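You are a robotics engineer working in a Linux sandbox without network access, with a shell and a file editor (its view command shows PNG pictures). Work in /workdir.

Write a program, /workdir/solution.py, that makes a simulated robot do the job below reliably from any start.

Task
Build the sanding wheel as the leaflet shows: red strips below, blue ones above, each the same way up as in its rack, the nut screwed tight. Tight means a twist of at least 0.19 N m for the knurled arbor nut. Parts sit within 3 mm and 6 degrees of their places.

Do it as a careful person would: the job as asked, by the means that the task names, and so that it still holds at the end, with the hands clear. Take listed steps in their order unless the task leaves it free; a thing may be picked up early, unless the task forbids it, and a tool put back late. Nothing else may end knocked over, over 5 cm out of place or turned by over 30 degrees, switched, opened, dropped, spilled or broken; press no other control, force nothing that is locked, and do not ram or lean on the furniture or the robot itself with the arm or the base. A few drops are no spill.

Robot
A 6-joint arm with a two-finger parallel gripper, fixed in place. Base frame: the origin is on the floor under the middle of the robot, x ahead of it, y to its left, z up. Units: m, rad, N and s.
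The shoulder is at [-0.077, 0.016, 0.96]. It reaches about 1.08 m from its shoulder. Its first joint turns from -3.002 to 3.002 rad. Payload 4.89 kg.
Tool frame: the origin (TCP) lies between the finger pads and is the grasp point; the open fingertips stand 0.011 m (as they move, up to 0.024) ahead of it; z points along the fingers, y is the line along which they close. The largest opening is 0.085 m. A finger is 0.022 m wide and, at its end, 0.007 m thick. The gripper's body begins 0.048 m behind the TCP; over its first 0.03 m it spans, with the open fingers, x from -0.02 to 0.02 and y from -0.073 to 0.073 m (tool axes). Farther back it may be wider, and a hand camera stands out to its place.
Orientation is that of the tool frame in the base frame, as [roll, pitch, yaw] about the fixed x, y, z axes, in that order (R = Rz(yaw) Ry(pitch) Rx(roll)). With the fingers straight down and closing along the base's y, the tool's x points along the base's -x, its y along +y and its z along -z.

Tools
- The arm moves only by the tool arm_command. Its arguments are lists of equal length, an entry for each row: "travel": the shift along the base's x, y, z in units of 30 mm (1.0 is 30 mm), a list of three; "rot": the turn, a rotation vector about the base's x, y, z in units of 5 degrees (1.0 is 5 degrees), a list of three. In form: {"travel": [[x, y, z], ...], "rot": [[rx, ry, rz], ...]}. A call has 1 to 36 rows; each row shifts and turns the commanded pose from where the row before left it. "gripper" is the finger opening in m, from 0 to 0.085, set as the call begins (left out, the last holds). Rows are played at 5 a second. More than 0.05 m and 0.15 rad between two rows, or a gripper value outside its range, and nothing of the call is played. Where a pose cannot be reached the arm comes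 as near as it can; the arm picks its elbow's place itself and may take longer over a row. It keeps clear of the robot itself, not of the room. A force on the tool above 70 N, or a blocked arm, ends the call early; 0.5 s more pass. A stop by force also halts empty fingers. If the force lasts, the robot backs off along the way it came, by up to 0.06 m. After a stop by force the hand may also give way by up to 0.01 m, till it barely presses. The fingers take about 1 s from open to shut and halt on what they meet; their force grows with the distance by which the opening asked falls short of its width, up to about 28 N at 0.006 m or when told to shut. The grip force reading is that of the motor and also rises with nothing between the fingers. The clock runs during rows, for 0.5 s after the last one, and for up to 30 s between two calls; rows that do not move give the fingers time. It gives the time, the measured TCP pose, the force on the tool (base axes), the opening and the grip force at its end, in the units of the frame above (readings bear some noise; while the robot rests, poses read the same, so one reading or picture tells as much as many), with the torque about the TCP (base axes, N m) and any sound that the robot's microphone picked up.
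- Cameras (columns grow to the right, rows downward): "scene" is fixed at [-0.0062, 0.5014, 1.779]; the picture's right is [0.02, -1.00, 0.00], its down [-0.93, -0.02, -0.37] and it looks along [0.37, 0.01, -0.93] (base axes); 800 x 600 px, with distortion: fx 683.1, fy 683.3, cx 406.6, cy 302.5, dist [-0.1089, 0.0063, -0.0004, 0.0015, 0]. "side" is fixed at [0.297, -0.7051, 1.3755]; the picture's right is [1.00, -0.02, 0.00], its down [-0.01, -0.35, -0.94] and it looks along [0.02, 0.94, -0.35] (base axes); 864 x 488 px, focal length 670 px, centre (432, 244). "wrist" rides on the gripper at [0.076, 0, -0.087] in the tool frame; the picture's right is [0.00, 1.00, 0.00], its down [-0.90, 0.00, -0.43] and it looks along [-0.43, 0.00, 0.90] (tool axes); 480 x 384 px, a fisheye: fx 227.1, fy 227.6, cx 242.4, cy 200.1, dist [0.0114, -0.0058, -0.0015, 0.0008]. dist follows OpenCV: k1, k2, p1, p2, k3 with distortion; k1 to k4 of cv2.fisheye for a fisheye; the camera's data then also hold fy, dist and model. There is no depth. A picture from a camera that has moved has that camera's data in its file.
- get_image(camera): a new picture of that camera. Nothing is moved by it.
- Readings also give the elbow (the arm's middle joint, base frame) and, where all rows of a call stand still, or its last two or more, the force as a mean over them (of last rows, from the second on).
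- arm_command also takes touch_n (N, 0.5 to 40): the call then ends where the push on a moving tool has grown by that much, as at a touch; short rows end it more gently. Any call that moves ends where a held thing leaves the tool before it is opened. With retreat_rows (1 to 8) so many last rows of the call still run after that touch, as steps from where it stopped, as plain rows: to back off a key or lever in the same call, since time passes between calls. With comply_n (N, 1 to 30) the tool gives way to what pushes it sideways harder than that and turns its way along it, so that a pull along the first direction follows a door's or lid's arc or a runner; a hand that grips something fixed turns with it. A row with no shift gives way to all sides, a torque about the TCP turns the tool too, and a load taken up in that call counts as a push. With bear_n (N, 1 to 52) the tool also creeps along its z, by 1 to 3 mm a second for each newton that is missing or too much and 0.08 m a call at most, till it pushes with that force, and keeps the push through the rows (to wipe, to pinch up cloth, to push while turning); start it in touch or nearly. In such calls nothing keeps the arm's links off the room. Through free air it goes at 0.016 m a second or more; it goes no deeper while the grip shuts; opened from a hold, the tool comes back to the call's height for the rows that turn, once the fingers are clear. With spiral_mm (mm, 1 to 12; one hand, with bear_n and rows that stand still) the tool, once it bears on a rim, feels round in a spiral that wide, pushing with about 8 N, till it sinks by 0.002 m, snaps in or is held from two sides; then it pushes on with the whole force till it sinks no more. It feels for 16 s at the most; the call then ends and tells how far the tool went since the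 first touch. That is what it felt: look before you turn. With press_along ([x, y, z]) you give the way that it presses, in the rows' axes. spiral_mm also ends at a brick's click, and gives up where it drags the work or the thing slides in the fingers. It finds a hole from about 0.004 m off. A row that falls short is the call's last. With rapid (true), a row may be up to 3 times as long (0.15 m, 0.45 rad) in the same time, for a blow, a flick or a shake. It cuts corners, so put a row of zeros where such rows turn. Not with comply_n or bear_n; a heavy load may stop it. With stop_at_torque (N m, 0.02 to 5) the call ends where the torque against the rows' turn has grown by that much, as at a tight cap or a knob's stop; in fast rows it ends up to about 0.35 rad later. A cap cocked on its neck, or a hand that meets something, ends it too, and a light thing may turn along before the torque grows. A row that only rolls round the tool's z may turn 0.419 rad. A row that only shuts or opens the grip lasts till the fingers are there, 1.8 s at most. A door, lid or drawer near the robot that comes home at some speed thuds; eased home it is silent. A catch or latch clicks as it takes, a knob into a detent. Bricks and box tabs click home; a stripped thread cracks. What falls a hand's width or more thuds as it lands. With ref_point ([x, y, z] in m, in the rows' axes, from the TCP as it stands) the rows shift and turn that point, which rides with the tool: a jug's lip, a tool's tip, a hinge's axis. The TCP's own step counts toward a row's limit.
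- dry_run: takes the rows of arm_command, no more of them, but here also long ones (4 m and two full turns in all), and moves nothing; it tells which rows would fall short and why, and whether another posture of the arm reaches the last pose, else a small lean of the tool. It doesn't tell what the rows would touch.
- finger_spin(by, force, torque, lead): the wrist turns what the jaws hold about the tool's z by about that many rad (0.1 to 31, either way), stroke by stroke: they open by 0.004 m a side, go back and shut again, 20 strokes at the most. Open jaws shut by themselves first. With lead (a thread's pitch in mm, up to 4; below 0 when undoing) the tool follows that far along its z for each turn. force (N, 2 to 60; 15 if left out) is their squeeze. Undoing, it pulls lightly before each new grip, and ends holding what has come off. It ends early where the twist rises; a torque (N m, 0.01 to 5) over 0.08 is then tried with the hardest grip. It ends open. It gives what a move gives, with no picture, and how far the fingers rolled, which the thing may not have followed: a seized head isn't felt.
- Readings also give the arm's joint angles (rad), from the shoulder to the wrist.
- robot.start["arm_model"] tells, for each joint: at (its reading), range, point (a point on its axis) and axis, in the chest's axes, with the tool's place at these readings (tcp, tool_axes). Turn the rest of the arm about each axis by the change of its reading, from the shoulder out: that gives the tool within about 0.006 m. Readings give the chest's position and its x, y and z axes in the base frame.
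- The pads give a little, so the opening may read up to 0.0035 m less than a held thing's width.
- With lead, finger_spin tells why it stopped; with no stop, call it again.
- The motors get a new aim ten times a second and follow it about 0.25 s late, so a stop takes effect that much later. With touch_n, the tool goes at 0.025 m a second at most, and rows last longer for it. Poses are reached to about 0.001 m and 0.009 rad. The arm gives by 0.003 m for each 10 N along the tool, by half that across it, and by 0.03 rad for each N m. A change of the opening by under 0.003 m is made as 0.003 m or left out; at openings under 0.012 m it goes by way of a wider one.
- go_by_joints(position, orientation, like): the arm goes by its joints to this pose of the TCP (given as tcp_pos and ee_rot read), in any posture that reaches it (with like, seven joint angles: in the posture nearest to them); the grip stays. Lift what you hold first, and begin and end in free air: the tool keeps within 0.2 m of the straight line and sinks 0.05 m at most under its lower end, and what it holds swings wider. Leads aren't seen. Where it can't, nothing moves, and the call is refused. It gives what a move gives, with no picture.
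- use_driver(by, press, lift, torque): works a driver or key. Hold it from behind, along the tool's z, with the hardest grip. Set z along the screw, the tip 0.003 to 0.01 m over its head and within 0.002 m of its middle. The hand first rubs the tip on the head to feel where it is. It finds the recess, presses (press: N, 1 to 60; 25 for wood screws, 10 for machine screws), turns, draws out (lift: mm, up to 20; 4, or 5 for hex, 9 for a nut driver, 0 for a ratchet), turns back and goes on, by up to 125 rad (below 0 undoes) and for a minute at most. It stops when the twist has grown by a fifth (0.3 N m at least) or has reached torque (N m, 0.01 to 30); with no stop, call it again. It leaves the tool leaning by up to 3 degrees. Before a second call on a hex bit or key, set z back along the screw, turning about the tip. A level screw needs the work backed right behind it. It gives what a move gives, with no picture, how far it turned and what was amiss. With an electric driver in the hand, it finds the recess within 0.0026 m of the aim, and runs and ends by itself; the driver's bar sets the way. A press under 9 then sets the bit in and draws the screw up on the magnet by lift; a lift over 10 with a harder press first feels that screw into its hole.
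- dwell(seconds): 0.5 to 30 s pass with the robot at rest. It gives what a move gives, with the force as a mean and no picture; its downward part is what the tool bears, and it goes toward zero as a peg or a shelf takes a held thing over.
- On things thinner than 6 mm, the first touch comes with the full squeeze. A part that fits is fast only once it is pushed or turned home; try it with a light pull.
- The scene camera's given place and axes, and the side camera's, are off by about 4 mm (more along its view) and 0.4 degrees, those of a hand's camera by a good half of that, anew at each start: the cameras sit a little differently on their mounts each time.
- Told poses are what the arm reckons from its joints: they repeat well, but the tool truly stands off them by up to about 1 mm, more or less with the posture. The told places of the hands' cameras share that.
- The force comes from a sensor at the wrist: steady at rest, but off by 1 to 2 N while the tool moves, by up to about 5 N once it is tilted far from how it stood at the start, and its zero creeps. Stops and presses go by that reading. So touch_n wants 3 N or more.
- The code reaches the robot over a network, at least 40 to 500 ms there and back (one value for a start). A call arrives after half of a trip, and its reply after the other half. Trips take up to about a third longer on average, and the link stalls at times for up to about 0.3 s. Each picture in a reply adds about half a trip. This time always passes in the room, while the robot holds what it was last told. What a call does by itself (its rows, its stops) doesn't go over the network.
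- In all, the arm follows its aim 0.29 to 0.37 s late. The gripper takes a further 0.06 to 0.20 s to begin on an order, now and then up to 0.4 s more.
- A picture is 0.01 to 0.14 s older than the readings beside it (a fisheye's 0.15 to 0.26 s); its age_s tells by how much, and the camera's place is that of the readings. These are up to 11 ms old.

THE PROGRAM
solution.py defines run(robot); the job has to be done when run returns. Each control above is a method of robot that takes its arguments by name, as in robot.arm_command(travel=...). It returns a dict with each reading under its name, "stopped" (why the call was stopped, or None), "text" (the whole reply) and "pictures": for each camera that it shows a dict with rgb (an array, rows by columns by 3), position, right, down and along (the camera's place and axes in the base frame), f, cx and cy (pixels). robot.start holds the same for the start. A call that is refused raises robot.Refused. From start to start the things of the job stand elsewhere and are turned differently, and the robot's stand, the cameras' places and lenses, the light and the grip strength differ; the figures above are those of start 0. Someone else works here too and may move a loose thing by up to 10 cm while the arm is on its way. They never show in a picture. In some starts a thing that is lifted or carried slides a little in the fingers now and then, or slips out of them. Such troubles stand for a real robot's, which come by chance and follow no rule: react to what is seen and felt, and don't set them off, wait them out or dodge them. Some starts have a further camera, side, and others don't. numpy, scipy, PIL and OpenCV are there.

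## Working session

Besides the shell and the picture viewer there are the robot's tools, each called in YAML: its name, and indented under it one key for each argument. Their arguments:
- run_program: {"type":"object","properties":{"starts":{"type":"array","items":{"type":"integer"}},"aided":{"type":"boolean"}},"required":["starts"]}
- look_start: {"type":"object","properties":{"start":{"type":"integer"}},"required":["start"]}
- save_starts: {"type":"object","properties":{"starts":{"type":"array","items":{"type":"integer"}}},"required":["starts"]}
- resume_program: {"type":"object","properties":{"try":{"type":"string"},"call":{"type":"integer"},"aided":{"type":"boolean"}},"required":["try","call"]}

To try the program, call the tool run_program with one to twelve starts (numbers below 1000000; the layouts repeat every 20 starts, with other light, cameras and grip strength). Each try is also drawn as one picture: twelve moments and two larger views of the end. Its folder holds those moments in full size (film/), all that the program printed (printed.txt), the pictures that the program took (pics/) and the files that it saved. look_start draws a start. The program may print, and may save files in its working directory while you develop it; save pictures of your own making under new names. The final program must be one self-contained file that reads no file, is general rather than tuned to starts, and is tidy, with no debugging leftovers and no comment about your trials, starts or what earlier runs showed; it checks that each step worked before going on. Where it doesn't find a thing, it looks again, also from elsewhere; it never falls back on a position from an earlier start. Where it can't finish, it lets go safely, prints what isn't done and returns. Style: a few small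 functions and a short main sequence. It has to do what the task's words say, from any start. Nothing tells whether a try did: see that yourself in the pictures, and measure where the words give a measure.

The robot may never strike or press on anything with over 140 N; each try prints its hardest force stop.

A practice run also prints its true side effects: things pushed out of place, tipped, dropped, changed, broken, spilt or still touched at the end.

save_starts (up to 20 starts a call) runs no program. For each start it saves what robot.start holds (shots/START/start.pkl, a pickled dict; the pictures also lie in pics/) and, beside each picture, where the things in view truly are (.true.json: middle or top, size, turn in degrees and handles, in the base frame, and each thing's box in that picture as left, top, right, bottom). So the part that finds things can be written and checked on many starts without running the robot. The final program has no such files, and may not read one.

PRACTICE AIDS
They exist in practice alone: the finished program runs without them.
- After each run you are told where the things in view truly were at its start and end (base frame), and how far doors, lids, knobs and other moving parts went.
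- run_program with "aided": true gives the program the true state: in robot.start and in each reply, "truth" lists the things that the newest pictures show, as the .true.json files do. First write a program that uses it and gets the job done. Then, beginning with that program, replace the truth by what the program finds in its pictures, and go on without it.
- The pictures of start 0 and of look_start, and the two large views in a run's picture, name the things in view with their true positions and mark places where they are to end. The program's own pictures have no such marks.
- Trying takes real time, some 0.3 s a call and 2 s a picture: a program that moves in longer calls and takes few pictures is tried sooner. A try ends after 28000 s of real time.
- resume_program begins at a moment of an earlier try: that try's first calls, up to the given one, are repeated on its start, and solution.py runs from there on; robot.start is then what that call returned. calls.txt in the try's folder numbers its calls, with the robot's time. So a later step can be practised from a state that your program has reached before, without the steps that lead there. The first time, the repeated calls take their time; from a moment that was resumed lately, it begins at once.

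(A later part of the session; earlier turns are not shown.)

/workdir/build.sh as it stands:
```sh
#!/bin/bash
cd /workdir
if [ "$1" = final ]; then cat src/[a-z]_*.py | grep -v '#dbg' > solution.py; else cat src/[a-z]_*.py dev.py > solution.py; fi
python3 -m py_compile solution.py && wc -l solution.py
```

run_program:
  starts: [144,145,146,147,148,149,150,151,152,153,154,155]
  aided: true

```text
start 144: the program ran to its end; ended at 1040 s after 545 calls; force stops 0; side effects: none; picture: runs/040_start144/film.png
truly, at the start (base frame, m): flange disc middle [0.188, 0.578, 0.744], turned 87.0 degrees; flange disc middle [0.321, 0.434, 0.744], turned 123.0 degrees; flange disc middle [0.613, 0.207, 0.744], turned 116.0 degrees; slotted hub middle [0.529, 0.137, 0.758], turned 45.0 degrees; long sanding strip middle [0.236, 0.679, 0.763], turned 48.0 degrees; long sanding strip middle [0.264, 0.654, 0.763], turned 48.0 degrees; long sanding strip middle [0.293, 0.628, 0.763], turned 48.0 degrees; long sanding strip middle [0.321, 0.603, 0.763], turned 48.0 degrees; long sanding strip middle [0.349, 0.577, 0.763], turned 48.0 degrees; long sanding strip middle [0.377, 0.552, 0.763], turned 48.0 degrees; slotted hub middle [0.444, 0.314, 0.758], turned 168.0 degrees; short sanding strip middle [0.538, 0.396, 0.763], turned 45.0 degrees; short sanding strip middle [0.564, 0.369, 0.763], turned 45.0 degrees; short sanding strip middle [0.591, 0.342, 0.763], turned 45.0 degrees; short sanding strip middle [0.618, 0.316, 0.763], turned 45.0 degrees; short sanding strip middle [0.645, 0.289, 0.763], turned 45.0 degrees
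truly, at the end (base frame, m): flange disc middle [0.446, 0.432, 0.902], turned 73.0 degrees; flange disc middle [0.446, 0.432, 0.814], turned 68.0 degrees; flange disc middle [0.446, 0.432, 0.858], turned 102.0 degrees; slotted hub middle [0.445, 0.432, 0.88], turned 77.0 degrees; long sanding strip middle [0.456, 0.473, 0.835], turned 75.0 degrees; long sanding strip middle [0.487, 0.443, 0.835], turned 15.0 degrees; long sanding strip middle [0.415, 0.461, 0.835], turned 135.0 degrees; long sanding strip middle [0.404, 0.42, 0.835], turned -165.0 degrees; long sanding strip middle [0.435, 0.389, 0.835], turned -105.0 degrees; long sanding strip middle [0.476, 0.401, 0.835], turned -45.0 degrees; slotted hub middle [0.445, 0.431, 0.836], turned -165.0 degrees; short sanding strip middle [0.411, 0.422, 0.879], turned -163.0 degrees; short sanding strip middle [0.419, 0.456, 0.879], turned 136.0 degrees; short sanding strip middle [0.437, 0.397, 0.879], turned -103.0 degrees; short sanding strip middle [0.471, 0.406, 0.879], turned -44.0 degrees; short sanding strip middle [0.454, 0.467, 0.879], turned 76.0 degrees
 1030 p109 SAY The wheel is built and the nut is tight.

start 145: the program ran to its end; ended at 1112 s after 545 calls; force stops 0; side effects: none; picture: runs/040_start145/film.png
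truly, at the start (base frame, m): flange disc middle [0.226, 0.34, 0.744], turned 146.0 degrees; flange disc middle [0.327, 0.376, 0.744], turned -56.0 degrees; flange disc middle [0.396, 0.325, 0.744], turned 134.0 degrees; slotted hub middle [0.375, 0.229, 0.758], turned 99.0 degrees; long sanding strip middle [0.263, 0.587, 0.763], turned 48.0 degrees; long sanding strip middle [0.291, 0.561, 0.763], turned 48.0 degrees; long sanding strip middle [0.319, 0.536, 0.763], turned 48.0 degrees; long sanding strip middle [0.348, 0.511, 0.763], turned 48.0 degrees; long sanding strip middle [0.376, 0.485, 0.763], turned 48.0 degrees; long sanding strip middle [0.404, 0.46, 0.763], turned 48.0 degrees; slotted hub middle [0.462, 0.191, 0.758], turned 141.0 degrees; short sanding strip middle [0.536, 0.31, 0.763], turned 33.0 degrees; short sanding strip middle [0.557, 0.279, 0.763], turned 33.0 degrees; short sanding strip middle [0.578, 0.247, 0.763], turned 33.0 degrees; short sanding strip middle [0.599, 0.215, 0.763], turned 33.0 degrees; short sanding strip middle [0.62, 0.183, 0.763], turned 33.0 degrees
truly, at the end (base frame, m): flange disc middle [0.446, 0.361, 0.902], turned 117.0 degrees; flange disc middle [0.446, 0.361, 0.858], turned -161.0 degrees; flange disc middle [0.446, 0.361, 0.814], turned -74.0 degrees; slotted hub middle [0.446, 0.361, 0.836], turned 136.0 degrees; long sanding strip middle [0.456, 0.403, 0.835], turned 76.0 degrees; long sanding strip middle [0.487, 0.373, 0.835], turned 16.0 degrees; long sanding strip middle [0.414, 0.39, 0.835], turned 136.0 degrees; long sanding strip middle [0.404, 0.349, 0.835], turned -164.0 degrees; long sanding strip middle [0.435, 0.319, 0.835], turned -104.0 degrees; long sanding strip middle [0.476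, 0.331, 0.835], turned -44.0 degrees; slotted hub middle [0.445, 0.361, 0.88], turned 136.0 degrees; short sanding strip middle [0.42, 0.386, 0.879], turned 136.0 degrees; short sanding strip middle [0.411, 0.351, 0.879], turned -164.0 degrees; short sanding strip middle [0.437, 0.326, 0.879], turned -103.0 degrees; short sanding strip middle [0.471, 0.336, 0.879], turned -44.0 degrees; short sanding strip middle [0.454, 0.396, 0.879], turned 76.0 degrees
 1100 p107 SAY The wheel is built and the nut is tight.

start 146: the program ran to its end; ended at 931 s after 564 calls; force stops 0; side effects: none; picture: runs/040_start146/film.png
truly, at the start (base frame, m): flange disc middle [0.209, 0.439, 0.744], turned 53.0 degrees; flange disc middle [0.166, 0.54, 0.744], turned -38.0 degrees; flange disc middle [0.568, 0.124, 0.744], turned 175.0 degrees; slotted hub middle [0.407, 0.351, 0.758], turned -149.0 degrees; long sanding strip middle [0.254, 0.596, 0.763], turned 53.0 degrees; long sanding strip middle [0.284, 0.573, 0.763], turned 53.0 degrees; long sanding strip middle [0.314, 0.55, 0.763], turned 53.0 degrees; long sanding strip middle [0.345, 0.527, 0.763], turned 53.0 degrees; long sanding strip middle [0.375, 0.505, 0.763], turned 53.0 degrees; long sanding strip middle [0.405, 0.482, 0.763], turned 53.0 degrees; slotted hub middle [0.305, 0.409, 0.758], turned -115.0 degrees; short sanding strip middle [0.542, 0.344, 0.763], turned 32.0 degrees; short sanding strip middle [0.562, 0.311, 0.763], turned 32.0 degrees; short sanding strip middle [0.583, 0.279, 0.763], turned 32.0 degrees; short sanding strip middle [0.603, 0.247, 0.763], turned 32.0 degrees; short sanding strip middle [0.623, 0.215, 0.763], turned 32.0 degrees
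truly, at the end (base frame, m): flange disc middle [0.481, 0.395, 0.814], turned 8.0 degrees; flange disc middle [0.481, 0.396, 0.902], turned 37.0 degrees; flange disc middle [0.481, 0.396, 0.858], turned 176.0 degrees; slotted hub middle [0.481, 0.396, 0.836], turned 15.0 degrees; long sanding strip middle [0.492, 0.437, 0.835], turned 75.0 degrees; long sanding strip middle [0.522, 0.407, 0.835], turned 15.0 degrees; long sanding strip middle [0.45, 0.426, 0.835], turned 135.0 degrees; long sanding strip middle [0.439, 0.385, 0.835], turned -165.0 degrees; long sanding strip middle [0.47, 0.354, 0.835], turned -105.0 degrees; long sanding strip middle [0.511, 0.366, 0.835], turned -45.0 degrees; slotted hub middle [0.481, 0.396, 0.88], turned -104.0 degrees; short sanding strip middle [0.455, 0.421, 0.879], turned 136.0 degrees; short sanding strip middle [0.473, 0.361, 0.879], turned -104.0 degrees; short sanding strip middle [0.446, 0.386, 0.879], turned -164.0 degrees; short sanding strip middle [0.507, 0.372, 0.879], turned -44.0 degrees; short sanding strip middle [0.489, 0.431, 0.879], turned 76.0 degrees
  922 p112 SAY The wheel is built and the nut is tight.

start 147: the program ran to its end; ended at 1161 s after 618 calls; force stops 0; side effects: none; picture: runs/040_start147/film.png
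truly, at the start (base frame, m): flange disc middle [0.154, 0.584, 0.744], turned 46.0 degrees; flange disc middle [0.28, 0.395, 0.744], turned 39.0 degrees; flange disc middle [0.481, 0.483, 0.744], turned -118.0 degrees; slotted hub middle [0.212, 0.458, 0.758], turned 42.0 degrees; long sanding strip middle [0.251, 0.678, 0.763], turned 46.0 degrees; long sanding strip middle [0.278, 0.651, 0.763], turned 46.0 degrees; long sanding strip middle [0.306, 0.625, 0.763], turned 46.0 degrees; long sanding strip middle [0.333, 0.598, 0.763], turned 46.0 degrees; long sanding strip middle [0.36, 0.571, 0.763], turned 46.0 degrees; long sanding strip middle [0.387, 0.545, 0.763], turned 46.0 degrees; slotted hub middle [0.476, 0.232, 0.758], turned -53.0 degrees; short sanding strip middle [0.5, 0.347, 0.763], turned 54.0 degrees; short sanding strip middle [0.531, 0.325, 0.763], turned 54.0 degrees; short sanding strip middle [0.561, 0.303, 0.763], turned 54.0 degrees; short sanding strip middle [0.592, 0.281, 0.763], turned 54.0 degrees; short sanding strip middle [0.623, 0.259, 0.763], turned 54.0 degrees
truly, at the end (base frame, m): flange disc middle [0.446, 0.432, 0.902], turned 137.0 degrees; flange disc middle [0.446, 0.431, 0.858], turned 1.0 degrees; flange disc middle [0.446, 0.432, 0.814], turned -120.0 degrees; slotted hub middle [0.445, 0.432, 0.88], turned 15.0 degrees; long sanding strip middle [0.457, 0.473, 0.835], turned 74.0 degrees; long sanding strip middle [0.487, 0.441, 0.835], turned 14.0 degrees; long sanding strip middle [0.416, 0.462, 0.835], turned 134.0 degrees; long sanding strip middle [0.404, 0.421, 0.835], turned -166.0 degrees; long sanding strip middle [0.433, 0.39, 0.835], turned -106.0 degrees; long sanding strip middle [0.475,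 0.4, 0.835], turned -46.0 degrees; slotted hub middle [0.446, 0.431, 0.836], turned -46.0 degrees; short sanding strip middle [0.42, 0.457, 0.879], turned 135.0 degrees; short sanding strip middle [0.47, 0.406, 0.879], turned -47.0 degrees; short sanding strip middle [0.41, 0.423, 0.879], turned -166.0 degrees; short sanding strip middle [0.436, 0.397, 0.879], turned -107.0 degrees; short sanding strip middle [0.455, 0.466, 0.879], turned 75.0 degrees
 1150 p116 SAY The wheel is built and the nut is tight.

start 148: the program ran to its end; ended at 1125 s after 581 calls; force stops 0; side effects: none; picture: runs/040_start148/film.png
truly, at the start (base frame, m): flange disc middle [0.314, 0.719, 0.744], turned 145.0 degrees; flange disc middle [0.493, 0.429, 0.744], turned 119.0 degrees; flange disc middle [0.601, 0.293, 0.744], turned 3.0 degrees; slotted hub middle [0.263, 0.636, 0.758], turned -96.0 degrees; long sanding strip middle [0.341, 0.811, 0.763], turned 46.0 degrees; long sanding strip middle [0.368, 0.784, 0.763], turned 46.0 degrees; long sanding strip middle [0.395, 0.758, 0.763], turned 46.0 degrees; long sanding strip middle [0.423, 0.731, 0.763], turned 46.0 degrees; long sanding strip middle [0.45, 0.705, 0.763], turned 46.0 degrees; long sanding strip middle [0.477, 0.679, 0.763], turned 46.0 degrees; slotted hub middle [0.39, 0.531, 0.758], turned 3.0 degrees; short sanding strip middle [0.569, 0.497, 0.763], turned 47.0 degrees; short sanding strip middle [0.596, 0.471, 0.763], turned 47.0 degrees; short sanding strip middle [0.624, 0.445, 0.763], turned 47.0 degrees; short sanding strip middle [0.652, 0.418, 0.763], turned 47.0 degrees; short sanding strip middle [0.679, 0.392, 0.763], turned 47.0 degrees
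truly, at the end (base frame, m): flange disc middle [0.516, 0.573, 0.858], turned -51.0 degrees; flange disc middle [0.517, 0.573, 0.814], turned 147.0 degrees; flange disc middle [0.517, 0.573, 0.902], turned 3.0 degrees; slotted hub middle [0.516, 0.573, 0.88], turned -165.0 degrees; long sanding strip middle [0.526, 0.615, 0.835], turned 77.0 degrees; long sanding strip middle [0.557, 0.585, 0.835], turned 17.0 degrees; long sanding strip middle [0.485, 0.602, 0.835], turned 137.0 degrees; long sanding strip middle [0.475, 0.561, 0.835], turned -163.0 degrees; long sanding strip middle [0.506, 0.531, 0.835], turned -103.0 degrees; long sanding strip middle [0.547, 0.543, 0.835], turned -43.0 degrees; slotted hub middle [0.516, 0.573, 0.836], turned -43.0 degrees; short sanding strip middle [0.49, 0.598, 0.879], turned 135.0 degrees; short sanding strip middle [0.482, 0.563, 0.879], turned -165.0 degrees; short sanding strip middle [0.508, 0.538, 0.879], turned -105.0 degrees; short sanding strip middle [0.542, 0.548, 0.879], turned -45.0 degrees; short sanding strip middle [0.526, 0.608, 0.879], turned 75.0 degrees
 1113 p111 SAY The wheel is built and the nut is tight.

start 149: the program ran to its end; ended at 1117 s after 606 calls; force stops 0; side effects: none; picture: runs/040_start149/film.png
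truly, at the start (base frame, m): flange disc middle [0.266, 0.619, 0.744], turned 110.0 degrees; flange disc middle [0.534, 0.341, 0.744], turned -174.0 degrees; flange disc middle [0.588, 0.252, 0.744], turned 73.0 degrees; slotted hub middle [0.362, 0.545, 0.758], turned -62.0 degrees; long sanding strip middle [0.322, 0.737, 0.763], turned 51.0 degrees; long sanding strip middle [0.351, 0.713, 0.763], turned 51.0 degrees; long sanding strip middle [0.381, 0.689, 0.763], turned 51.0 degrees; long sanding strip middle [0.41, 0.665, 0.763], turned 51.0 degrees; long sanding strip middle [0.44, 0.641, 0.763], turned 51.0 degrees; long sanding strip middle [0.469, 0.617, 0.763], turned 51.0 degrees; slotted hub middle [0.246, 0.509, 0.758], turned 104.0 degrees; short sanding strip middle [0.583, 0.439, 0.763], turned 41.0 degrees; short sanding strip middle [0.608, 0.41, 0.763], turned 41.0 degrees; short sanding strip middle [0.633, 0.381, 0.763], turned 41.0 degrees; short sanding strip middle [0.658, 0.352, 0.763], turned 41.0 degrees; short sanding strip middle [0.682, 0.324, 0.763], turned 41.0 degrees
truly, at the end (base frame, m): flange disc middle [0.516, 0.502, 0.902], turned 64.0 degrees; flange disc middle [0.516, 0.502, 0.814], turned -159.0 degrees; flange disc middle [0.516, 0.502, 0.858], turned 118.0 degrees; slotted hub middle [0.516, 0.502, 0.836], turned -45.0 degrees; long sanding strip middle [0.527, 0.544, 0.835], turned 75.0 degrees; long sanding strip middle [0.558, 0.513, 0.835], turned 15.0 degrees; long sanding strip middle [0.485, 0.532, 0.835], turned 135.0 degrees; long sanding strip middle [0.475, 0.491, 0.835], turned -165.0 degrees; long sanding strip middle [0.505, 0.46, 0.835], turned -105.0 degrees; long sanding strip middle [0.547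, 0.472, 0.835], turned -45.0 degrees; slotted hub middle [0.516, 0.502, 0.88], turned 75.0 degrees; short sanding strip middle [0.491, 0.527, 0.879], turned 135.0 degrees; short sanding strip middle [0.482, 0.492, 0.879], turned -165.0 degrees; short sanding strip middle [0.507, 0.467, 0.879], turned -105.0 degrees; short sanding strip middle [0.542, 0.477, 0.879], turned -45.0 degrees; short sanding strip middle [0.526, 0.537, 0.879], turned 73.0 degrees
 1106 p118 SAY The wheel is built and the nut is tight.

start 150: the program ran to its end; ended at 1099 s after 578 calls; force stops 0; side effects: none; picture: runs/040_start150/film.png
truly, at the start (base frame, m): flange disc middle [0.356, 0.537, 0.744], turned 100.0 degrees; flange disc middle [0.276, 0.628, 0.744], turned -40.0 degrees; flange disc middle [0.48, 0.506, 0.744], turned 57.0 degrees; slotted hub middle [0.601, 0.582, 0.758], turned 133.0 degrees; long sanding strip middle [0.335, 0.735, 0.763], turned 57.0 degrees; long sanding strip middle [0.367, 0.715, 0.763], turned 57.0 degrees; long sanding strip middle [0.399, 0.694, 0.763], turned 57.0 degrees; long sanding strip middle [0.431, 0.674, 0.763], turned 57.0 degrees; long sanding strip middle [0.463, 0.653, 0.763], turned 57.0 degrees; long sanding strip middle [0.495, 0.633, 0.763], turned 57.0 degrees; slotted hub middle [0.602, 0.443, 0.758], turned 143.0 degrees; short sanding strip middle [0.661, 0.518, 0.763], turned 46.0 degrees; short sanding strip middle [0.689, 0.491, 0.763], turned 46.0 degrees; short sanding strip middle [0.717, 0.465, 0.763], turned 46.0 degrees; short sanding strip middle [0.744, 0.439, 0.763], turned 46.0 degrees; short sanding strip middle [0.772, 0.413, 0.763], turned 46.0 degrees
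truly, at the end (base frame, m): flange disc middle [0.551, 0.538, 0.858], turned 129.0 degrees; flange disc middle [0.551, 0.538, 0.902], turned -86.0 degrees; flange disc middle [0.552, 0.538, 0.814], turned -98.0 degrees; slotted hub middle [0.551, 0.538, 0.88], turned 136.0 degrees; long sanding strip middle [0.563, 0.579, 0.835], turned 75.0 degrees; long sanding strip middle [0.593, 0.549, 0.835], turned 15.0 degrees; long sanding strip middle [0.521, 0.568, 0.835], turned 135.0 degrees; long sanding strip middle [0.51, 0.526, 0.835], turned -165.0 degrees; long sanding strip middle [0.541, 0.496, 0.835], turned -105.0 degrees; long sanding strip middle [0.583, 0.507, 0.835], turned -45.0 degrees; slotted hub middle [0.552, 0.537, 0.836], turned -165.0 degrees; short sanding strip middle [0.517, 0.527, 0.879], turned -164.0 degrees; short sanding strip middle [0.525, 0.563, 0.879], turned 136.0 degrees; short sanding strip middle [0.543, 0.503, 0.879], turned -104.0 degrees; short sanding strip middle [0.577, 0.513, 0.879], turned -44.0 degrees; short sanding strip middle [0.561, 0.573, 0.879], turned 74.0 degrees
 1088 p112 SAY The wheel is built and the nut is tight.

start 151: the program ran to its end; ended at 1270 s after 680 calls; force stops 0; side effects: none; picture: runs/040_start151/film.png
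truly, at the start (base frame, m): flange disc middle [0.273, 0.405, 0.744], turned 169.0 degrees; flange disc middle [0.074, 0.631, 0.744], turned -68.0 degrees; flange disc middle [0.516, 0.295, 0.744], turned 39.0 degrees; slotted hub middle [0.177, 0.51, 0.758], turned 125.0 degrees; long sanding strip middle [0.211, 0.652, 0.763], turned 46.0 degrees; long sanding strip middle [0.239, 0.625, 0.763], turned 46.0 degrees; long sanding strip middle [0.266, 0.599, 0.763], turned 46.0 degrees; long sanding strip middle [0.294, 0.573, 0.763], turned 46.0 degrees; long sanding strip middle [0.321, 0.547, 0.763], turned 46.0 degrees; long sanding strip middle [0.349, 0.521, 0.763], turned 46.0 degrees; slotted hub middle [0.436, 0.259, 0.758], turned -29.0 degrees; short sanding strip middle [0.502, 0.431, 0.763], turned 45.0 degrees; short sanding strip middle [0.529, 0.405, 0.763], turned 45.0 degrees; short sanding strip middle [0.556, 0.378, 0.763], turned 45.0 degrees; short sanding strip middle [0.583, 0.351, 0.763], turned 45.0 degrees; short sanding strip middle [0.61, 0.324, 0.763], turned 45.0 degrees
truly, at the end (base frame, m): flange disc middle [0.411, 0.467, 0.814], turned 152.0 degrees; flange disc middle [0.41, 0.467, 0.902], turned 83.0 degrees; flange disc middle [0.41, 0.467, 0.858], turned 87.0 degrees; slotted hub middle [0.41, 0.467, 0.836], turned 75.0 degrees; long sanding strip middle [0.421, 0.508, 0.835], turned 75.0 degrees; long sanding strip middle [0.452, 0.477, 0.835], turned 15.0 degrees; long sanding strip middle [0.38, 0.497, 0.835], turned 135.0 degrees; long sanding strip middle [0.399, 0.425, 0.835], turned -105.0 degrees; long sanding strip middle [0.44, 0.436, 0.835], turned -45.0 degrees; long sanding strip middle [0.369, 0.456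, 0.835], turned -165.0 degrees; slotted hub middle [0.41, 0.466, 0.88], turned 15.0 degrees; short sanding strip middle [0.375, 0.456, 0.879], turned -165.0 degrees; short sanding strip middle [0.384, 0.492, 0.879], turned 135.0 degrees; short sanding strip middle [0.401, 0.431, 0.879], turned -105.0 degrees; short sanding strip middle [0.436, 0.441, 0.879], turned -45.0 degrees; short sanding strip middle [0.42, 0.501, 0.879], turned 73.0 degrees
 1259 p139 SAY The wheel is built and the nut is tight.

start 152: the program ran to its end; ended at 984 s after 542 calls; force stops 0; side effects: none; picture: runs/040_start152/film.png
truly, at the start (base frame, m): flange disc middle [0.115, 0.63, 0.744], turned 108.0 degrees; flange disc middle [0.294, 0.426, 0.744], turned -167.0 degrees; flange disc middle [0.473, 0.232, 0.744], turned -109.0 degrees; slotted hub middle [0.204, 0.498, 0.758], turned 77.0 degrees; long sanding strip middle [0.227, 0.721, 0.763], turned 34.0 degrees; long sanding strip middle [0.249, 0.69, 0.763], turned 34.0 degrees; long sanding strip middle [0.27, 0.658, 0.763], turned 34.0 degrees; long sanding strip middle [0.291, 0.626, 0.763], turned 34.0 degrees; long sanding strip middle [0.312, 0.595, 0.763], turned 34.0 degrees; long sanding strip middle [0.333, 0.563, 0.763], turned 34.0 degrees; slotted hub middle [0.351, 0.342, 0.758], turned 111.0 degrees; short sanding strip middle [0.478, 0.459, 0.763], turned 45.0 degrees; short sanding strip middle [0.505, 0.433, 0.763], turned 45.0 degrees; short sanding strip middle [0.532, 0.406, 0.763], turned 45.0 degrees; short sanding strip middle [0.559, 0.379, 0.763], turned 45.0 degrees; short sanding strip middle [0.586, 0.352, 0.763], turned 45.0 degrees
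truly, at the end (base frame, m): flange disc middle [0.374, 0.502, 0.902], turned 78.0 degrees; flange disc middle [0.375, 0.502, 0.814], turned 87.0 degrees; flange disc middle [0.375, 0.502, 0.858], turned -64.0 degrees; slotted hub middle [0.375, 0.502, 0.88], turned 75.0 degrees; long sanding strip middle [0.384, 0.544, 0.835], turned 76.0 degrees; long sanding strip middle [0.344, 0.532, 0.835], turned 136.0 degrees; long sanding strip middle [0.333, 0.491, 0.835], turned -164.0 degrees; long sanding strip middle [0.364, 0.46, 0.835], turned -104.0 degrees; long sanding strip middle [0.405, 0.472, 0.835], turned -44.0 degrees; long sanding strip middle [0.416, 0.514, 0.835], turned 16.0 degrees; slotted hub middle [0.375, 0.502, 0.836], turned 136.0 degrees; short sanding strip middle [0.349, 0.527, 0.879], turned 135.0 degrees; short sanding strip middle [0.34, 0.493, 0.879], turned -165.0 degrees; short sanding strip middle [0.366, 0.467, 0.879], turned -105.0 degrees; short sanding strip middle [0.401, 0.476, 0.879], turned -45.0 degrees; short sanding strip middle [0.384, 0.537, 0.879], turned 75.0 degrees
  974 p107 SAY The wheel is built and the nut is tight.

start 153: the program ran to its end; ended at 1009 s after 560 calls; force stops 0; side effects: none; picture: runs/040_start153/film.png
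truly, at the start (base frame, m): flange disc middle [0.18, 0.611, 0.744], turned 115.0 degrees; flange disc middle [0.112, 0.682, 0.744], turned 49.0 degrees; flange disc middle [0.459, 0.281, 0.744], turned -28.0 degrees; slotted hub middle [0.245, 0.535, 0.758], turned -127.0 degrees; long sanding strip middle [0.205, 0.728, 0.763], turned 45.0 degrees; long sanding strip middle [0.232, 0.702, 0.763], turned 45.0 degrees; long sanding strip middle [0.259, 0.675, 0.763], turned 45.0 degrees; long sanding strip middle [0.286, 0.648, 0.763], turned 45.0 degrees; long sanding strip middle [0.313, 0.621, 0.763], turned 45.0 degrees; long sanding strip middle [0.34, 0.594, 0.763], turned 45.0 degrees; slotted hub middle [0.363, 0.37, 0.758], turned -133.0 degrees; short sanding strip middle [0.467, 0.467, 0.763], turned 45.0 degrees; short sanding strip middle [0.494, 0.44, 0.763], turned 45.0 degrees; short sanding strip middle [0.521, 0.413, 0.763], turned 45.0 degrees; short sanding strip middle [0.547, 0.386, 0.763], turned 45.0 degrees; short sanding strip middle [0.574, 0.359, 0.763], turned 45.0 degrees
truly, at the end (base frame, m): flange disc middle [0.375, 0.502, 0.814], turned 103.0 degrees; flange disc middle [0.375, 0.501, 0.902], turned 139.0 degrees; flange disc middle [0.374, 0.502, 0.858], turned 4.0 degrees; slotted hub middle [0.375, 0.502, 0.88], turned -165.0 degrees; long sanding strip middle [0.385, 0.544, 0.835], turned 76.0 degrees; long sanding strip middle [0.416, 0.514, 0.835], turned 16.0 degrees; long sanding strip middle [0.344, 0.531, 0.835], turned 136.0 degrees; long sanding strip middle [0.333, 0.49, 0.835], turned -164.0 degrees; long sanding strip middle [0.365, 0.46, 0.835], turned -104.0 degrees; long sanding strip middle [0.406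, 0.472, 0.835], turned -44.0 degrees; slotted hub middle [0.375, 0.502, 0.836], turned -104.0 degrees; short sanding strip middle [0.34, 0.492, 0.879], turned -165.0 degrees; short sanding strip middle [0.349, 0.527, 0.879], turned 135.0 degrees; short sanding strip middle [0.366, 0.467, 0.879], turned -105.0 degrees; short sanding strip middle [0.401, 0.477, 0.879], turned -45.0 degrees; short sanding strip middle [0.385, 0.537, 0.879], turned 75.0 degrees
  998 p111 SAY The wheel is built and the nut is tight.

start 154: the program ran to its end; ended at 1104 s after 540 calls; force stops 0; side effects: none; picture: runs/040_start154/film.png
truly, at the start (base frame, m): flange disc middle [0.249, 0.561, 0.744], turned 98.0 degrees; flange disc middle [0.407, 0.434, 0.744], turned 28.0 degrees; flange disc middle [0.605, 0.344, 0.744], turned 162.0 degrees; slotted hub middle [0.137, 0.701, 0.758], turned 21.0 degrees; long sanding strip middle [0.315, 0.721, 0.763], turned 27.0 degrees; long sanding strip middle [0.332, 0.687, 0.763], turned 27.0 degrees; long sanding strip middle [0.349, 0.653, 0.763], turned 27.0 degrees; long sanding strip middle [0.366, 0.619, 0.763], turned 27.0 degrees; long sanding strip middle [0.383, 0.585, 0.763], turned 27.0 degrees; long sanding strip middle [0.4, 0.552, 0.763], turned 27.0 degrees; slotted hub middle [0.513, 0.412, 0.758], turned 134.0 degrees; short sanding strip middle [0.565, 0.504, 0.763], turned 46.0 degrees; short sanding strip middle [0.592, 0.478, 0.763], turned 46.0 degrees; short sanding strip middle [0.62, 0.451, 0.763], turned 46.0 degrees; short sanding strip middle [0.647, 0.425, 0.763], turned 46.0 degrees; short sanding strip middle [0.674, 0.398, 0.763], turned 46.0 degrees
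truly, at the end (base frame, m): flange disc middle [0.481, 0.538, 0.902], turned 115.0 degrees; flange disc middle [0.481, 0.538, 0.814], turned 87.0 degrees; flange disc middle [0.48, 0.537, 0.858], turned 162.0 degrees; slotted hub middle [0.481, 0.538, 0.88], turned 16.0 degrees; long sanding strip middle [0.491, 0.579, 0.835], turned 76.0 degrees; long sanding strip middle [0.522, 0.549, 0.835], turned 16.0 degrees; long sanding strip middle [0.45, 0.568, 0.835], turned 136.0 degrees; long sanding strip middle [0.439, 0.526, 0.835], turned -164.0 degrees; long sanding strip middle [0.47, 0.496, 0.835], turned -104.0 degrees; long sanding strip middle [0.512, 0.508, 0.835], turned -44.0 degrees; slotted hub middle [0.481, 0.538, 0.836], turned 136.0 degrees; short sanding strip middle [0.446, 0.528, 0.879], turned -164.0 degrees; short sanding strip middle [0.455, 0.562, 0.879], turned 136.0 degrees; short sanding strip middle [0.472, 0.503, 0.879], turned -104.0 degrees; short sanding strip middle [0.507, 0.513, 0.879], turned -44.0 degrees; short sanding strip middle [0.49, 0.572, 0.879], turned 74.0 degrees
 1092 p108 SAY The wheel is built and the nut is tight.

start 155: the program ran to its end; ended at 958 s after 554 calls; force stops 0; side effects: none; picture: runs/040_start155/film.png
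truly, at the start (base frame, m): flange disc middle [0.263, 0.552, 0.744], turned -72.0 degrees; flange disc middle [0.291, 0.655, 0.744], turned -53.0 degrees; flange disc middle [0.516, 0.316, 0.744], turned 118.0 degrees; slotted hub middle [0.138, 0.717, 0.758], turned 84.0 degrees; long sanding strip middle [0.263, 0.801, 0.763], turned 46.0 degrees; long sanding strip middle [0.29, 0.774, 0.763], turned 46.0 degrees; long sanding strip middle [0.318, 0.748, 0.763], turned 46.0 degrees; long sanding strip middle [0.345, 0.721, 0.763], turned 46.0 degrees; long sanding strip middle [0.372, 0.695, 0.763], turned 46.0 degrees; long sanding strip middle [0.399, 0.668, 0.763], turned 46.0 degrees; slotted hub middle [0.473, 0.484, 0.758], turned -140.0 degrees; short sanding strip middle [0.538, 0.538, 0.763], turned 45.0 degrees; short sanding strip middle [0.564, 0.511, 0.763], turned 45.0 degrees; short sanding strip middle [0.591, 0.484, 0.763], turned 45.0 degrees; short sanding strip middle [0.618, 0.457, 0.763], turned 45.0 degrees; short sanding strip middle [0.645, 0.43, 0.763], turned 45.0 degrees
truly, at the end (base frame, m): flange disc middle [0.445, 0.573, 0.858], turned -88.0 degrees; flange disc middle [0.446, 0.573, 0.814], turned 155.0 degrees; flange disc middle [0.445, 0.572, 0.902], turned 134.0 degrees; slotted hub middle [0.445, 0.572, 0.88], turned 75.0 degrees; long sanding strip middle [0.457, 0.614, 0.835], turned 75.0 degrees; long sanding strip middle [0.487, 0.583, 0.835], turned 15.0 degrees; long sanding strip middle [0.415, 0.604, 0.835], turned 135.0 degrees; long sanding strip middle [0.404, 0.562, 0.835], turned -165.0 degrees; long sanding strip middle [0.434, 0.531, 0.835], turned -105.0 degrees; long sanding strip middle [0.475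, 0.542, 0.835], turned -45.0 degrees; slotted hub middle [0.445, 0.573, 0.836], turned 15.0 degrees; short sanding strip middle [0.411, 0.563, 0.879], turned -165.0 degrees; short sanding strip middle [0.42, 0.598, 0.879], turned 135.0 degrees; short sanding strip middle [0.436, 0.538, 0.879], turned -105.0 degrees; short sanding strip middle [0.471, 0.547, 0.879], turned -45.0 degrees; short sanding strip middle [0.455, 0.607, 0.879], turned 75.0 degrees
  948 p112 SAY The wheel is built and the nut is tight.
```

```bash
cd /workdir && ./build.sh final && wc -l solution.py && python3 -c "import ast;ast.parse(open('solution.py').read())" && grep -E " say | skew " runs/040_*/notes.txt | head -60
```

```text
1488 solution.py
1488 solution.py
runs/040_start144/notes.txt:  468 p59 skew [0.25, 0.25, 0.75, 0.25, 0.25, -1.25]
runs/040_start144/notes.txt:  793 p98 skew [0.63, 0.63, 1.63, 2.62, 1.12, 3.63]
runs/040_start145/notes.txt:  477 p54 skew [1.75, 0.75, -0.75, 0.25, 3.25, 0.75]
runs/040_start145/notes.txt:  828 p95 skew [0.5, 0.0, 3.0, 2.0, 1.5, -2.0]
runs/040_start146/notes.txt:  408 p59 skew [0.25, 0.25, -0.75, 0.75, 0.25, 0.25]
runs/040_start146/notes.txt:  697 p101 skew [1.0, 1.0, 2.0, 2.5, 2.5, 2.0]
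runs/040_start147/notes.txt:  520 p61 skew [-2.0, -2.0, -1.0, 0.5, -1.0, 0.0]
runs/040_start147/notes.txt:  878 p104 skew [-0.88, -1.38, -1.38, -1.38, 0.12, 6.12]
runs/040_start147/notes.txt:  897 p105 skew [-0.75, -1.75, -1.25, -0.75, 1.25, 4.75]
runs/040_start148/notes.txt:  518 p58 skew [1.38, 1.88, 2.38, 1.88, 1.38, -1.62]
runs/040_start148/notes.txt:  875 p100 skew [0.88, 0.38, 1.38, 2.38, -0.62, 1.88]
runs/040_start149/notes.txt:  536 p64 skew [0.12, 0.63, 1.12, 1.62, 0.12, 2.12]
runs/040_start149/notes.txt:  871 p107 skew [-1.75, 0.75, 2.25, 2.75, -3.25, -0.25]
runs/040_start150/notes.txt:  500 p56 skew [-0.12, 0.38, -0.62, -1.12, 0.38, 1.38]
runs/040_start150/notes.txt:  855 p101 skew [0.63, 2.12, 1.63, 2.12, -0.87, 1.12]
runs/040_start151/notes.txt:  126 p17 say  the hub part is not in the fingers.
runs/040_start151/notes.txt:  194 p26 say  the red part is not in the fingers.
runs/040_start151/notes.txt:  620 p80 skew [-0.5, 0.0, -1.0, -1.5, -0.5, 0.0]
runs/040_start151/notes.txt:  988 p123 skew [-0.13, 0.37, 0.88, 1.87, -2.12, 1.38]
runs/040_start151/notes.txt: 1006 p125 say  the nut part is not in the fingers.
runs/040_start152/notes.txt:  429 p54 skew [-0.5, 0.0, 1.0, 1.5, 1.0, 2.0]
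runs/040_start152/notes.txt:  747 p96 skew [1.75, -0.25, 1.75, 0.25, 0.25, -0.75]
runs/040_start153/notes.txt:  388 p50 say  the disc part is not where it was.
runs/040_start153/notes.txt:  460 p58 skew [1.25, 1.25, 1.25, 2.25, 1.25, 2.25]
runs/040_start153/notes.txt:  768 p100 skew [0.75, 0.75, 0.75, 2.25, -1.25, 0.25]
runs/040_start154/notes.txt:  482 p56 skew [1.5, 0.5, 0.5, 0.5, 2.0, -1.0]
runs/040_start154/notes.txt:  847 p97 skew [1.88, -0.12, 0.88, 1.38, 0.88, 2.38]
runs/040_start155/notes.txt:  412 p59 skew [-0.38, -0.38, 0.12, -0.88, 0.12, 0.62]
runs/040_start155/notes.txt:  727 p101 skew [0.25, -0.25, 0.25, 0.25, 0.25, -0.75]
```

```bash
cd /workdir && cat build.sh && sed -n 1,330p solution.py
```

```text
#!/bin/bash
cd /workdir
if [ "$1" = final ]; then cat src/[a-z]_*.py | grep -v '#dbg' > solution.py; else cat src/[a-z]_*.py dev.py > solution.py; fi
python3 -m py_compile solution.py && wc -l solution.py
"""Builds the sanding wheel: disc, hub, six red strips, disc, hub, six blue strips, disc, nut.

Poses are 4 x 4 matrices in the base frame. A part's frame lies in its top face, z up.
"""
import collections
import contextlib
import functools
import itertools
from dataclasses import dataclass

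import cv2
import numpy as np
from scipy import ndimage
from scipy.spatial.transform import Rotation

MM, DEG = 1e-3, np.pi / 180

# Sizes of the kit.
TABLE = 0.740
COLLAR, HEX_TOP, STUD_TOP = 0.8103, 0.902, 0.927
RADIUS = {"disc": 28 * MM, "hub": 28 * MM, "nut": 17.5 * MM}
HEIGHT = {"disc": 8 * MM, "hub": 36 * MM, "nut": 18.5 * MM, "red": 34.5 * MM, "blue": 34.5 * MM}
REVERSIBLE = ("disc", "hub")
NUT_HEAD = 12.5 * MM  # its knurled part, with a white mark on top and a boss below
POCKET = (17.55 * MM, 22.3 * MM)
STRIP_LENGTH = {"red": 50 * MM, "blue": 36 * MM}
STRIP_WIDTH, SPINE, SLOT = 8 * MM, 18 * MM, 17.9 * MM
RACK_FLOOR, RACK_PITCH = 0.746, 38 * MM
TABLE_FRONT = 0.20  # how far before the arbor the table ends
OTHER_JOBS = ((-2, -0.44, 0.26), (0.43, 2, 0.06), (0.64, 2, 0.26))  # from and to x beside the arbor, and how high
TILT = {"disc": 35, "hub": 35, "nut": 0, "red": 0, "blue": 0}  # degrees; keeps the palm off the stud
PAD_PLACE = {0: 0, 12: 3.5 * MM, 24: -5 * MM, 35: -7.7 * MM}  # where a ring lies across the pads at each tilt
SLACK = 13 * MM  # how much wider than a part the fingers open
SEATED = {"disc": 3 * MM, "hub": 3 * MM, "red": 3 * MM, "blue": 3 * MM, "nut": 12 * MM}  # the nut: on its thread
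PITCH, TIGHT = 1.25, 0.32  # mm and N m
GLARE = 190  # where the table looks brighter than this, a lamp is mirrored in it
LEAFLET_WIDTH, LEAFLET_LENGTH, LEAFLET_SLOPE = 0.42, 0.30, 60 * DEG


class Trouble(Exception):
    """A step did not work."""


@dataclass(eq=False)
class Thing:
    kind: str
    pose: np.ndarray

    @property
    def middle(self):
        return (self.pose @ middle_of(self.kind))[:3, 3]

    @property
    def upright(self):
        return self.pose[2, 2] > np.cos(5 * DEG)


# ---------------------------------------------------------------- geometry

def pose(position=(0, 0, 0), turn=(0, 0, 0)):
    T = np.eye(4)
    T[:3, :3] = Rotation.from_rotvec(turn).as_matrix()
    T[:3, 3] = position
    return T


def flat(x, y, z, yaw=0.0):
    return pose((x, y, z), (0, 0, yaw))


def downward(position, heading, tilt=0.0):
    """Tool pose with the camera's side toward heading; tilt leans the hand away from there."""
    return flat(*position, heading) @ pose(turn=(np.pi, 0, 0)) @ pose(turn=(0, tilt, 0))


def raised(T, rise):
    return pose((0, 0, rise)) @ T


def at_height(T, z):
    return raised(T, z - T[2, 3])


def at_point(T, point):
    return pose(point - T[:3, 3]) @ T


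def inv(T):
    return np.linalg.inv(T)


def apply(T, points):
    return np.asarray(points) @ T[:3, :3].T + T[:3, 3]


def yaw_of(T):
    return np.arctan2(T[1, 0], T[0, 0])


def turn_between(A, B):
    return Rotation.from_matrix(B[:3, :3] @ A[:3, :3].T).as_rotvec()


def wrap(angle, period=2 * np.pi):
    return (angle + period / 2) % period - period / 2


def unit(angle):
    return np.array([np.cos(angle), np.sin(angle), 0.0])


def apart(A, B):
    return np.hypot(*(A[:2, 3] - B[:2, 3]))


# ---------------------------------------------------------------- pictures

def camera_pose(data):
    u, _, vt = np.linalg.svd(np.column_stack([data["right"], data["down"], data["along"]]))
    T = pose(data["position"])
    T[:3, :3] = u @ vt
    return T


class Picture:
    def __init__(self, data, correction=np.eye(4)):
        self.data = data
        self.rgb = data["rgb"].astype(np.float32)
        self.camera = camera_pose(data) @ correction
        self.layers = {}

    def project(self, points, camera=None):
        x, y, z = np.moveaxis(apply(inv(self.camera if camera is None else camera), points), -1, 0)
        data, k = self.data, self.data.get("dist", np.zeros(5))
        if data.get("model") == "fisheye":
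            r = np.hypot(x, y) + 1e-12
            t = np.arctan2(r, z)
            s = t * np.polyval([k[3], k[2], k[1], k[0], 1], t * t) / r
            a, b, seen = x * s, y * s, t < 60 * DEG
        else:
            x, y = x / np.maximum(z, MM), y / np.maximum(z, MM)
            r2 = x * x + y * y
            s = np.polyval([k[4], k[1], k[0], 1], r2)
            a = x * s + 2 * k[2] * x * y + k[3] * (r2 + 2 * x * x)
            b = y * s + k[2] * (r2 + 2 * y * y) + 2 * k[3] * x * y
            seen = r2 < 1.2
        pixels = np.stack([data["f"] * a + data["cx"], data.get("fy", data["f"]) * b + data["cy"]], -1)
        return np.where(seen[..., None], pixels - 0.5, -1000.0)

    def rays(self):
        """The direction of sight of every second pixel of the wrist camera."""
        data, (height, width) = self.data, self.rgb.shape[:2]
        lens = np.array([[data["f"], 0, data["cx"]], [0, data["fy"], data["cy"]], [0, 0, 1]])
        pixels = np.ascontiguousarray(np.mgrid[1.0:width:2, 1.0:height:2].T)
        rays = np.insert(cv2.fisheye.undistortPoints(pixels, lens, np.array(data["dist"])), 2, 1, axis=2)
        return rays / np.linalg.norm(rays, axis=2, keepdims=True) @ self.camera[:3, :3].T

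    def layer(self, name):
        """The picture as a map of one quality, with channels last."""
        if name not in self.layers:
            r, g, b = np.moveaxis(self.rgb, -1, 0)
            value = {"rgb": lambda: self.rgb,
                     "linear": lambda: 400 * (self.rgb / 255) ** 2.2,
                     "log": lambda: 60 * np.log(self.rgb.mean(2) + 12),
                     "yellow": lambda: 250 * (g - b) / (g + b + 30),
                     "red": lambda: 250 * (r - g - np.maximum(g - b, 0)) / (r + g + 30),
                     "blue": lambda: 200 * (b - r) / (b + r + 30)}[name]()
            self.layers[name] = np.ascontiguousarray(np.atleast_3d(value), np.float32)
        return self.layers[name]

    def sample(self, name, pixels):
        u, v = np.moveaxis(pixels.astype(np.float32), -1, 0)
        return np.atleast_3d(cv2.remap(self.layer(name), u, v, cv2.INTER_CUBIC, borderValue=(np.nan,) * 3))


# ---------------------------------------------------------------- outlines of the parts
# An outline is a list of (layer, edges); each row of edges is a point and the edge's direction.

def line(a, b, count):
    a, b = np.array(a, float) * MM, np.array(b, float) * MM
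    t = 0.1 + 0.8 * (np.arange(count)[:, None] + 0.5) / count
    return np.hstack([a + t * (b - a), np.tile((b - a) / np.linalg.norm(b - a), (count, 1))])


def arc(radius, z, count, first=0.0, last=2 * np.pi):
    t = first + (np.arange(count) + 0.5) / count * (last - first)
    c, s = np.cos(t), np.sin(t)
    return np.column_stack([radius * MM * c, radius * MM * s, 0 * t + z * MM, -s, c, 0 * t])


def moved(T, edges):
    return np.hstack([apply(T, edges[:, :3]), edges[:, 3:] @ T[:3, :3].T])


def around(edges, count):
    return np.vstack([moved(flat(0, 0, 0, 2 * np.pi * k / count), edges) for k in range(count)])


def unhidden(edges, eye, radius, low, high):
    """The edges that an upright cylinder on the z axis (sizes in mm) does not hide from the eye."""
    rays = eye - edges[:, :3]
    z = np.linspace(low, high, 40)[:, None] * MM
    t = (z - edges[:, 2]) / rays[:, 2]
    inside = np.hypot(edges[:, 0] + t * rays[:, 0], edges[:, 1] + t * rays[:, 1]) < radius * MM
    return edges[~(inside & (t > 0)).any(0)]


def facing(edges, eye):
    """How far the eye stands outside the upright wall under each edge (anticlockwise edges)."""
    return ((eye - edges[:, :3])[:, :2] * edges[:, [4, 3]] * [1, -1]).sum(1)


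def arbor_outline(eye):
    """The arbor's frame lies on the table, x along the lugs of its block."""
    collar, top = (COLLAR - TABLE) / MM, (HEX_TOP - TABLE) / MM
    block, rim = around(line((31.8, -31.8, 42), (31.8, 31.8, 42), 14), 4), arc(22.8, collar, 48)
    lugs = around(np.vstack([line((53.7, -11.8, 7), (53.7, 11.8, 7), 6), line((53.7, 11.8, 7), (32, 11.8, 7), 6),
                             line((32, -11.8, 7), (53.7, -11.8, 7), 6)]), 2)
    low = np.vstack([block[facing(block, eye) < 5 * MM], unhidden(lugs, eye, 35, 8, 42)])
    low = np.vstack([unhidden(low, eye, 24.5, 43, collar), rim[facing(rim, eye) < 8 * MM]])
    low = unhidden(unhidden(low, eye, 11, collar, top), eye, 7.5, top, 187)
    if np.hypot(*eye[:2]) < 30 * MM:
        return [("rgb", low)]
    foot = around(line((8, -4.6, collar), (8, 4.6, collar), 4), 6)
    front = facing(foot, eye)[::4] > 0
    corners = around(line((8, 4.6, collar), (8, 4.6, top), 16), 6)[np.repeat(front != np.roll(front, -1), 16)]
    tip = arc(4, (STUD_TOP - TABLE) / MM, 16)
    return [("rgb", np.vstack([low, foot[facing(foot, eye) > 10 * MM], corners, tip]))]


def disc_outline(eye):
    top, bottom = arc(27.9, 0, 60), arc(27.9, -8, 60)
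    return [("rgb", np.vstack([top[facing(top, eye) < 10 * MM], bottom[facing(top, eye) > 50 * MM], arc(9.5, 0, 30)]))]


def nut_outline(eye):
    top = arc(17.4, 0, 48)
    return [("log", np.vstack([top[facing(top, eye) < 10 * MM], arc(5.15, 0, 20)]))]


def silhouette(kind):
    def outline(eye):
        top, bottom = arc(RADIUS[kind] / MM, 0, 48), arc(RADIUS[kind] / MM, -HEIGHT[kind] / MM, 48)
        return [("log", np.vstack([top[facing(top, eye) < 0], bottom[facing(top, eye) > 0]]))]
    return outline


def pocket_edges():
    a, b = POCKET[0] / MM, POCKET[1] / MM
    return np.vstack([line((a, -5.3, 0), (a, -2.5, 0), 2), line((a, 2.5, 0), (a, 5.3, 0), 2),
                      line((a, 5.3, 0), (b, 5.3, 0), 3), line((b, -5.3, 0), (a, -5.3, 0), 3),
                      line((b, 5.3, 0), (b, 2.6, 0), 2), line((b, -2.6, 0), (b, -5.3, 0), 2),
                      line((b, 2.6, 0), (27.8, 2.6, 0), 3), line((27.8, -2.6, 0), (b, -2.6, 0), 3)])


def hub_outline(eye):
    """The face that is turned to the eye; the hub's x axis runs through a slot and a flat of its bore."""
    face = tumbled("hub", np.eye(4), np.pi * (eye[2] < -HEIGHT["hub"] / 2))
    rim = moved(face, around(arc(27.85, 0, 10, 0.16, np.pi / 3 - 0.16), 6))
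    inner = moved(face, around(np.vstack([pocket_edges(), line((9.1, -4.5, 0), (9.1, 4.5, 0), 4)]), 6))
    return [("log", np.vstack([rim[face[2, 2] * facing(rim, eye) < 5 * MM], inner]))]


def strip_outline(colour, layer):
    """A strip's frame lies on top of the end of its head, x toward the flap."""
    face = np.vstack([line((0, -4, -34), (0, 4, -34), 10)] + [line((0, y, -34), (0, y, 0), 10) for y in (-4, 4)])
    spine = np.vstack([line((18, -1.5, 0), (18, 1.5, 0), 8)] + [line((11, y, 0), (18, y, 0), 3) for y in (-4, 4)])
    return lambda eye: [(layer, face), (colour, spine)]


OUTLINE = {"disc": disc_outline, "hub": hub_outline, "nut": nut_outline,
           "red": strip_outline("red", "red"), "blue": strip_outline("blue", "blue")}


# ---------------------------------------------------------------- fitting outlines to pictures

def find_edges(picture, layer, edges, reach):
    """For each edge: the nearest strong step across it in the picture, its normal and a weight."""
    pixels = picture.project(edges[:, :3])
    along = picture.project(edges[:, :3] + edges[:, 3:] * 0.1 * MM) - pixels
    along /= np.linalg.norm(along, axis=1, keepdims=True) + 1e-9
    normal = along[:, ::-1] * [-1, 1]
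    s = np.arange(-reach - 1, reach + 1.01, 0.25)
    across = pixels[:, None] + s[:, None] * normal[:, None]
    profile = sum(picture.sample(layer, across + k * along[:, None]) for k in (-0.7, 0, 0.7)) / 3
    step, s = np.nan_to_num(np.linalg.norm(profile[:, 4:] - profile[:, :-4], axis=2)), s[2:-2]
    before, here, after = step[:, :-4], step[:, 2:-2], step[:, 4:]
    peak = (here >= step[:, 1:-3]) & (here >= step[:, 3:-1]) & (here > before) & (here > after)
    best = np.argmax(peak * here * np.exp(-0.5 * (s[2:-2] / reach) ** 2), axis=1)
    a, b, c, peak = (v[np.arange(len(best)), best] for v in (before, here, after, peak))
    shift = s[best + 2] + 0.25 * np.clip((a - c) / np.minimum(a - 2 * b + c, -1e-6), -2, 2)
    return pixels + shift[:, None] * normal, normal, peak * np.clip((b - 2) / 16, 0, 1)


def fit(pictures, outline, T, spread, reaches=(5, 3, 2, 1.5), camera_spread=(0,) * 6):
    """Moves the pose T till the outline lies on the pictures' edges.

    spread: how far T may be off, along (mm) and about (degrees) its axes; camera_spread likewise
    for the camera. Returns the pose, the share of the outline that was seen, and the camera's shift.
    """
    scale = np.r_[spread, camera_spread] * np.tile([MM] * 3 + [DEG] * 3, 2)
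    free, x = np.flatnonzero(scale), np.zeros(12)
    cameras = [picture.camera for picture in pictures]

    def poses(x):
        v = x * scale
        return T @ pose(v[:3], v[3:6]), pose(v[6:9], v[9:])

    def misses(x):
        part, shift = poses(x)
        return np.concatenate([((p.project(apply(part, e[:, :3]), c @ shift) - found) * normal).sum(1)
                               for p, c, e, found, normal, _ in marks])

    for reach in reaches:
        (part, shift), marks = poses(x), []
        for picture, camera in zip(pictures, cameras):
            picture.camera = camera @ shift
            for layer, edges in outline(apply(inv(part), picture.camera[:3, 3])):
                if len(edges):
                    marks.append((picture, camera, edges) + find_edges(picture, layer, moved(part, edges), reach))
        strength = np.concatenate([mark[-1] for mark in marks])
        slope = np.column_stack([(misses(x + 1e-3 * np.eye(12)[i]) - misses(x)) / 1e-3 for i in free])
        slope[np.abs(slope).max(1) > 1e4] = 0
        miss = misses(x)
        for _ in range(8):
            weight = strength / (1 + (miss / (reach / 4)) ** 2) / 0.6 ** 2
            change = -np.linalg.solve(slope.T * weight @ slope + np.eye(len(free)), slope.T * weight @ miss + x[free])
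            x[free] += change
            miss = miss + slope @ change
    part, shift = poses(x)
```

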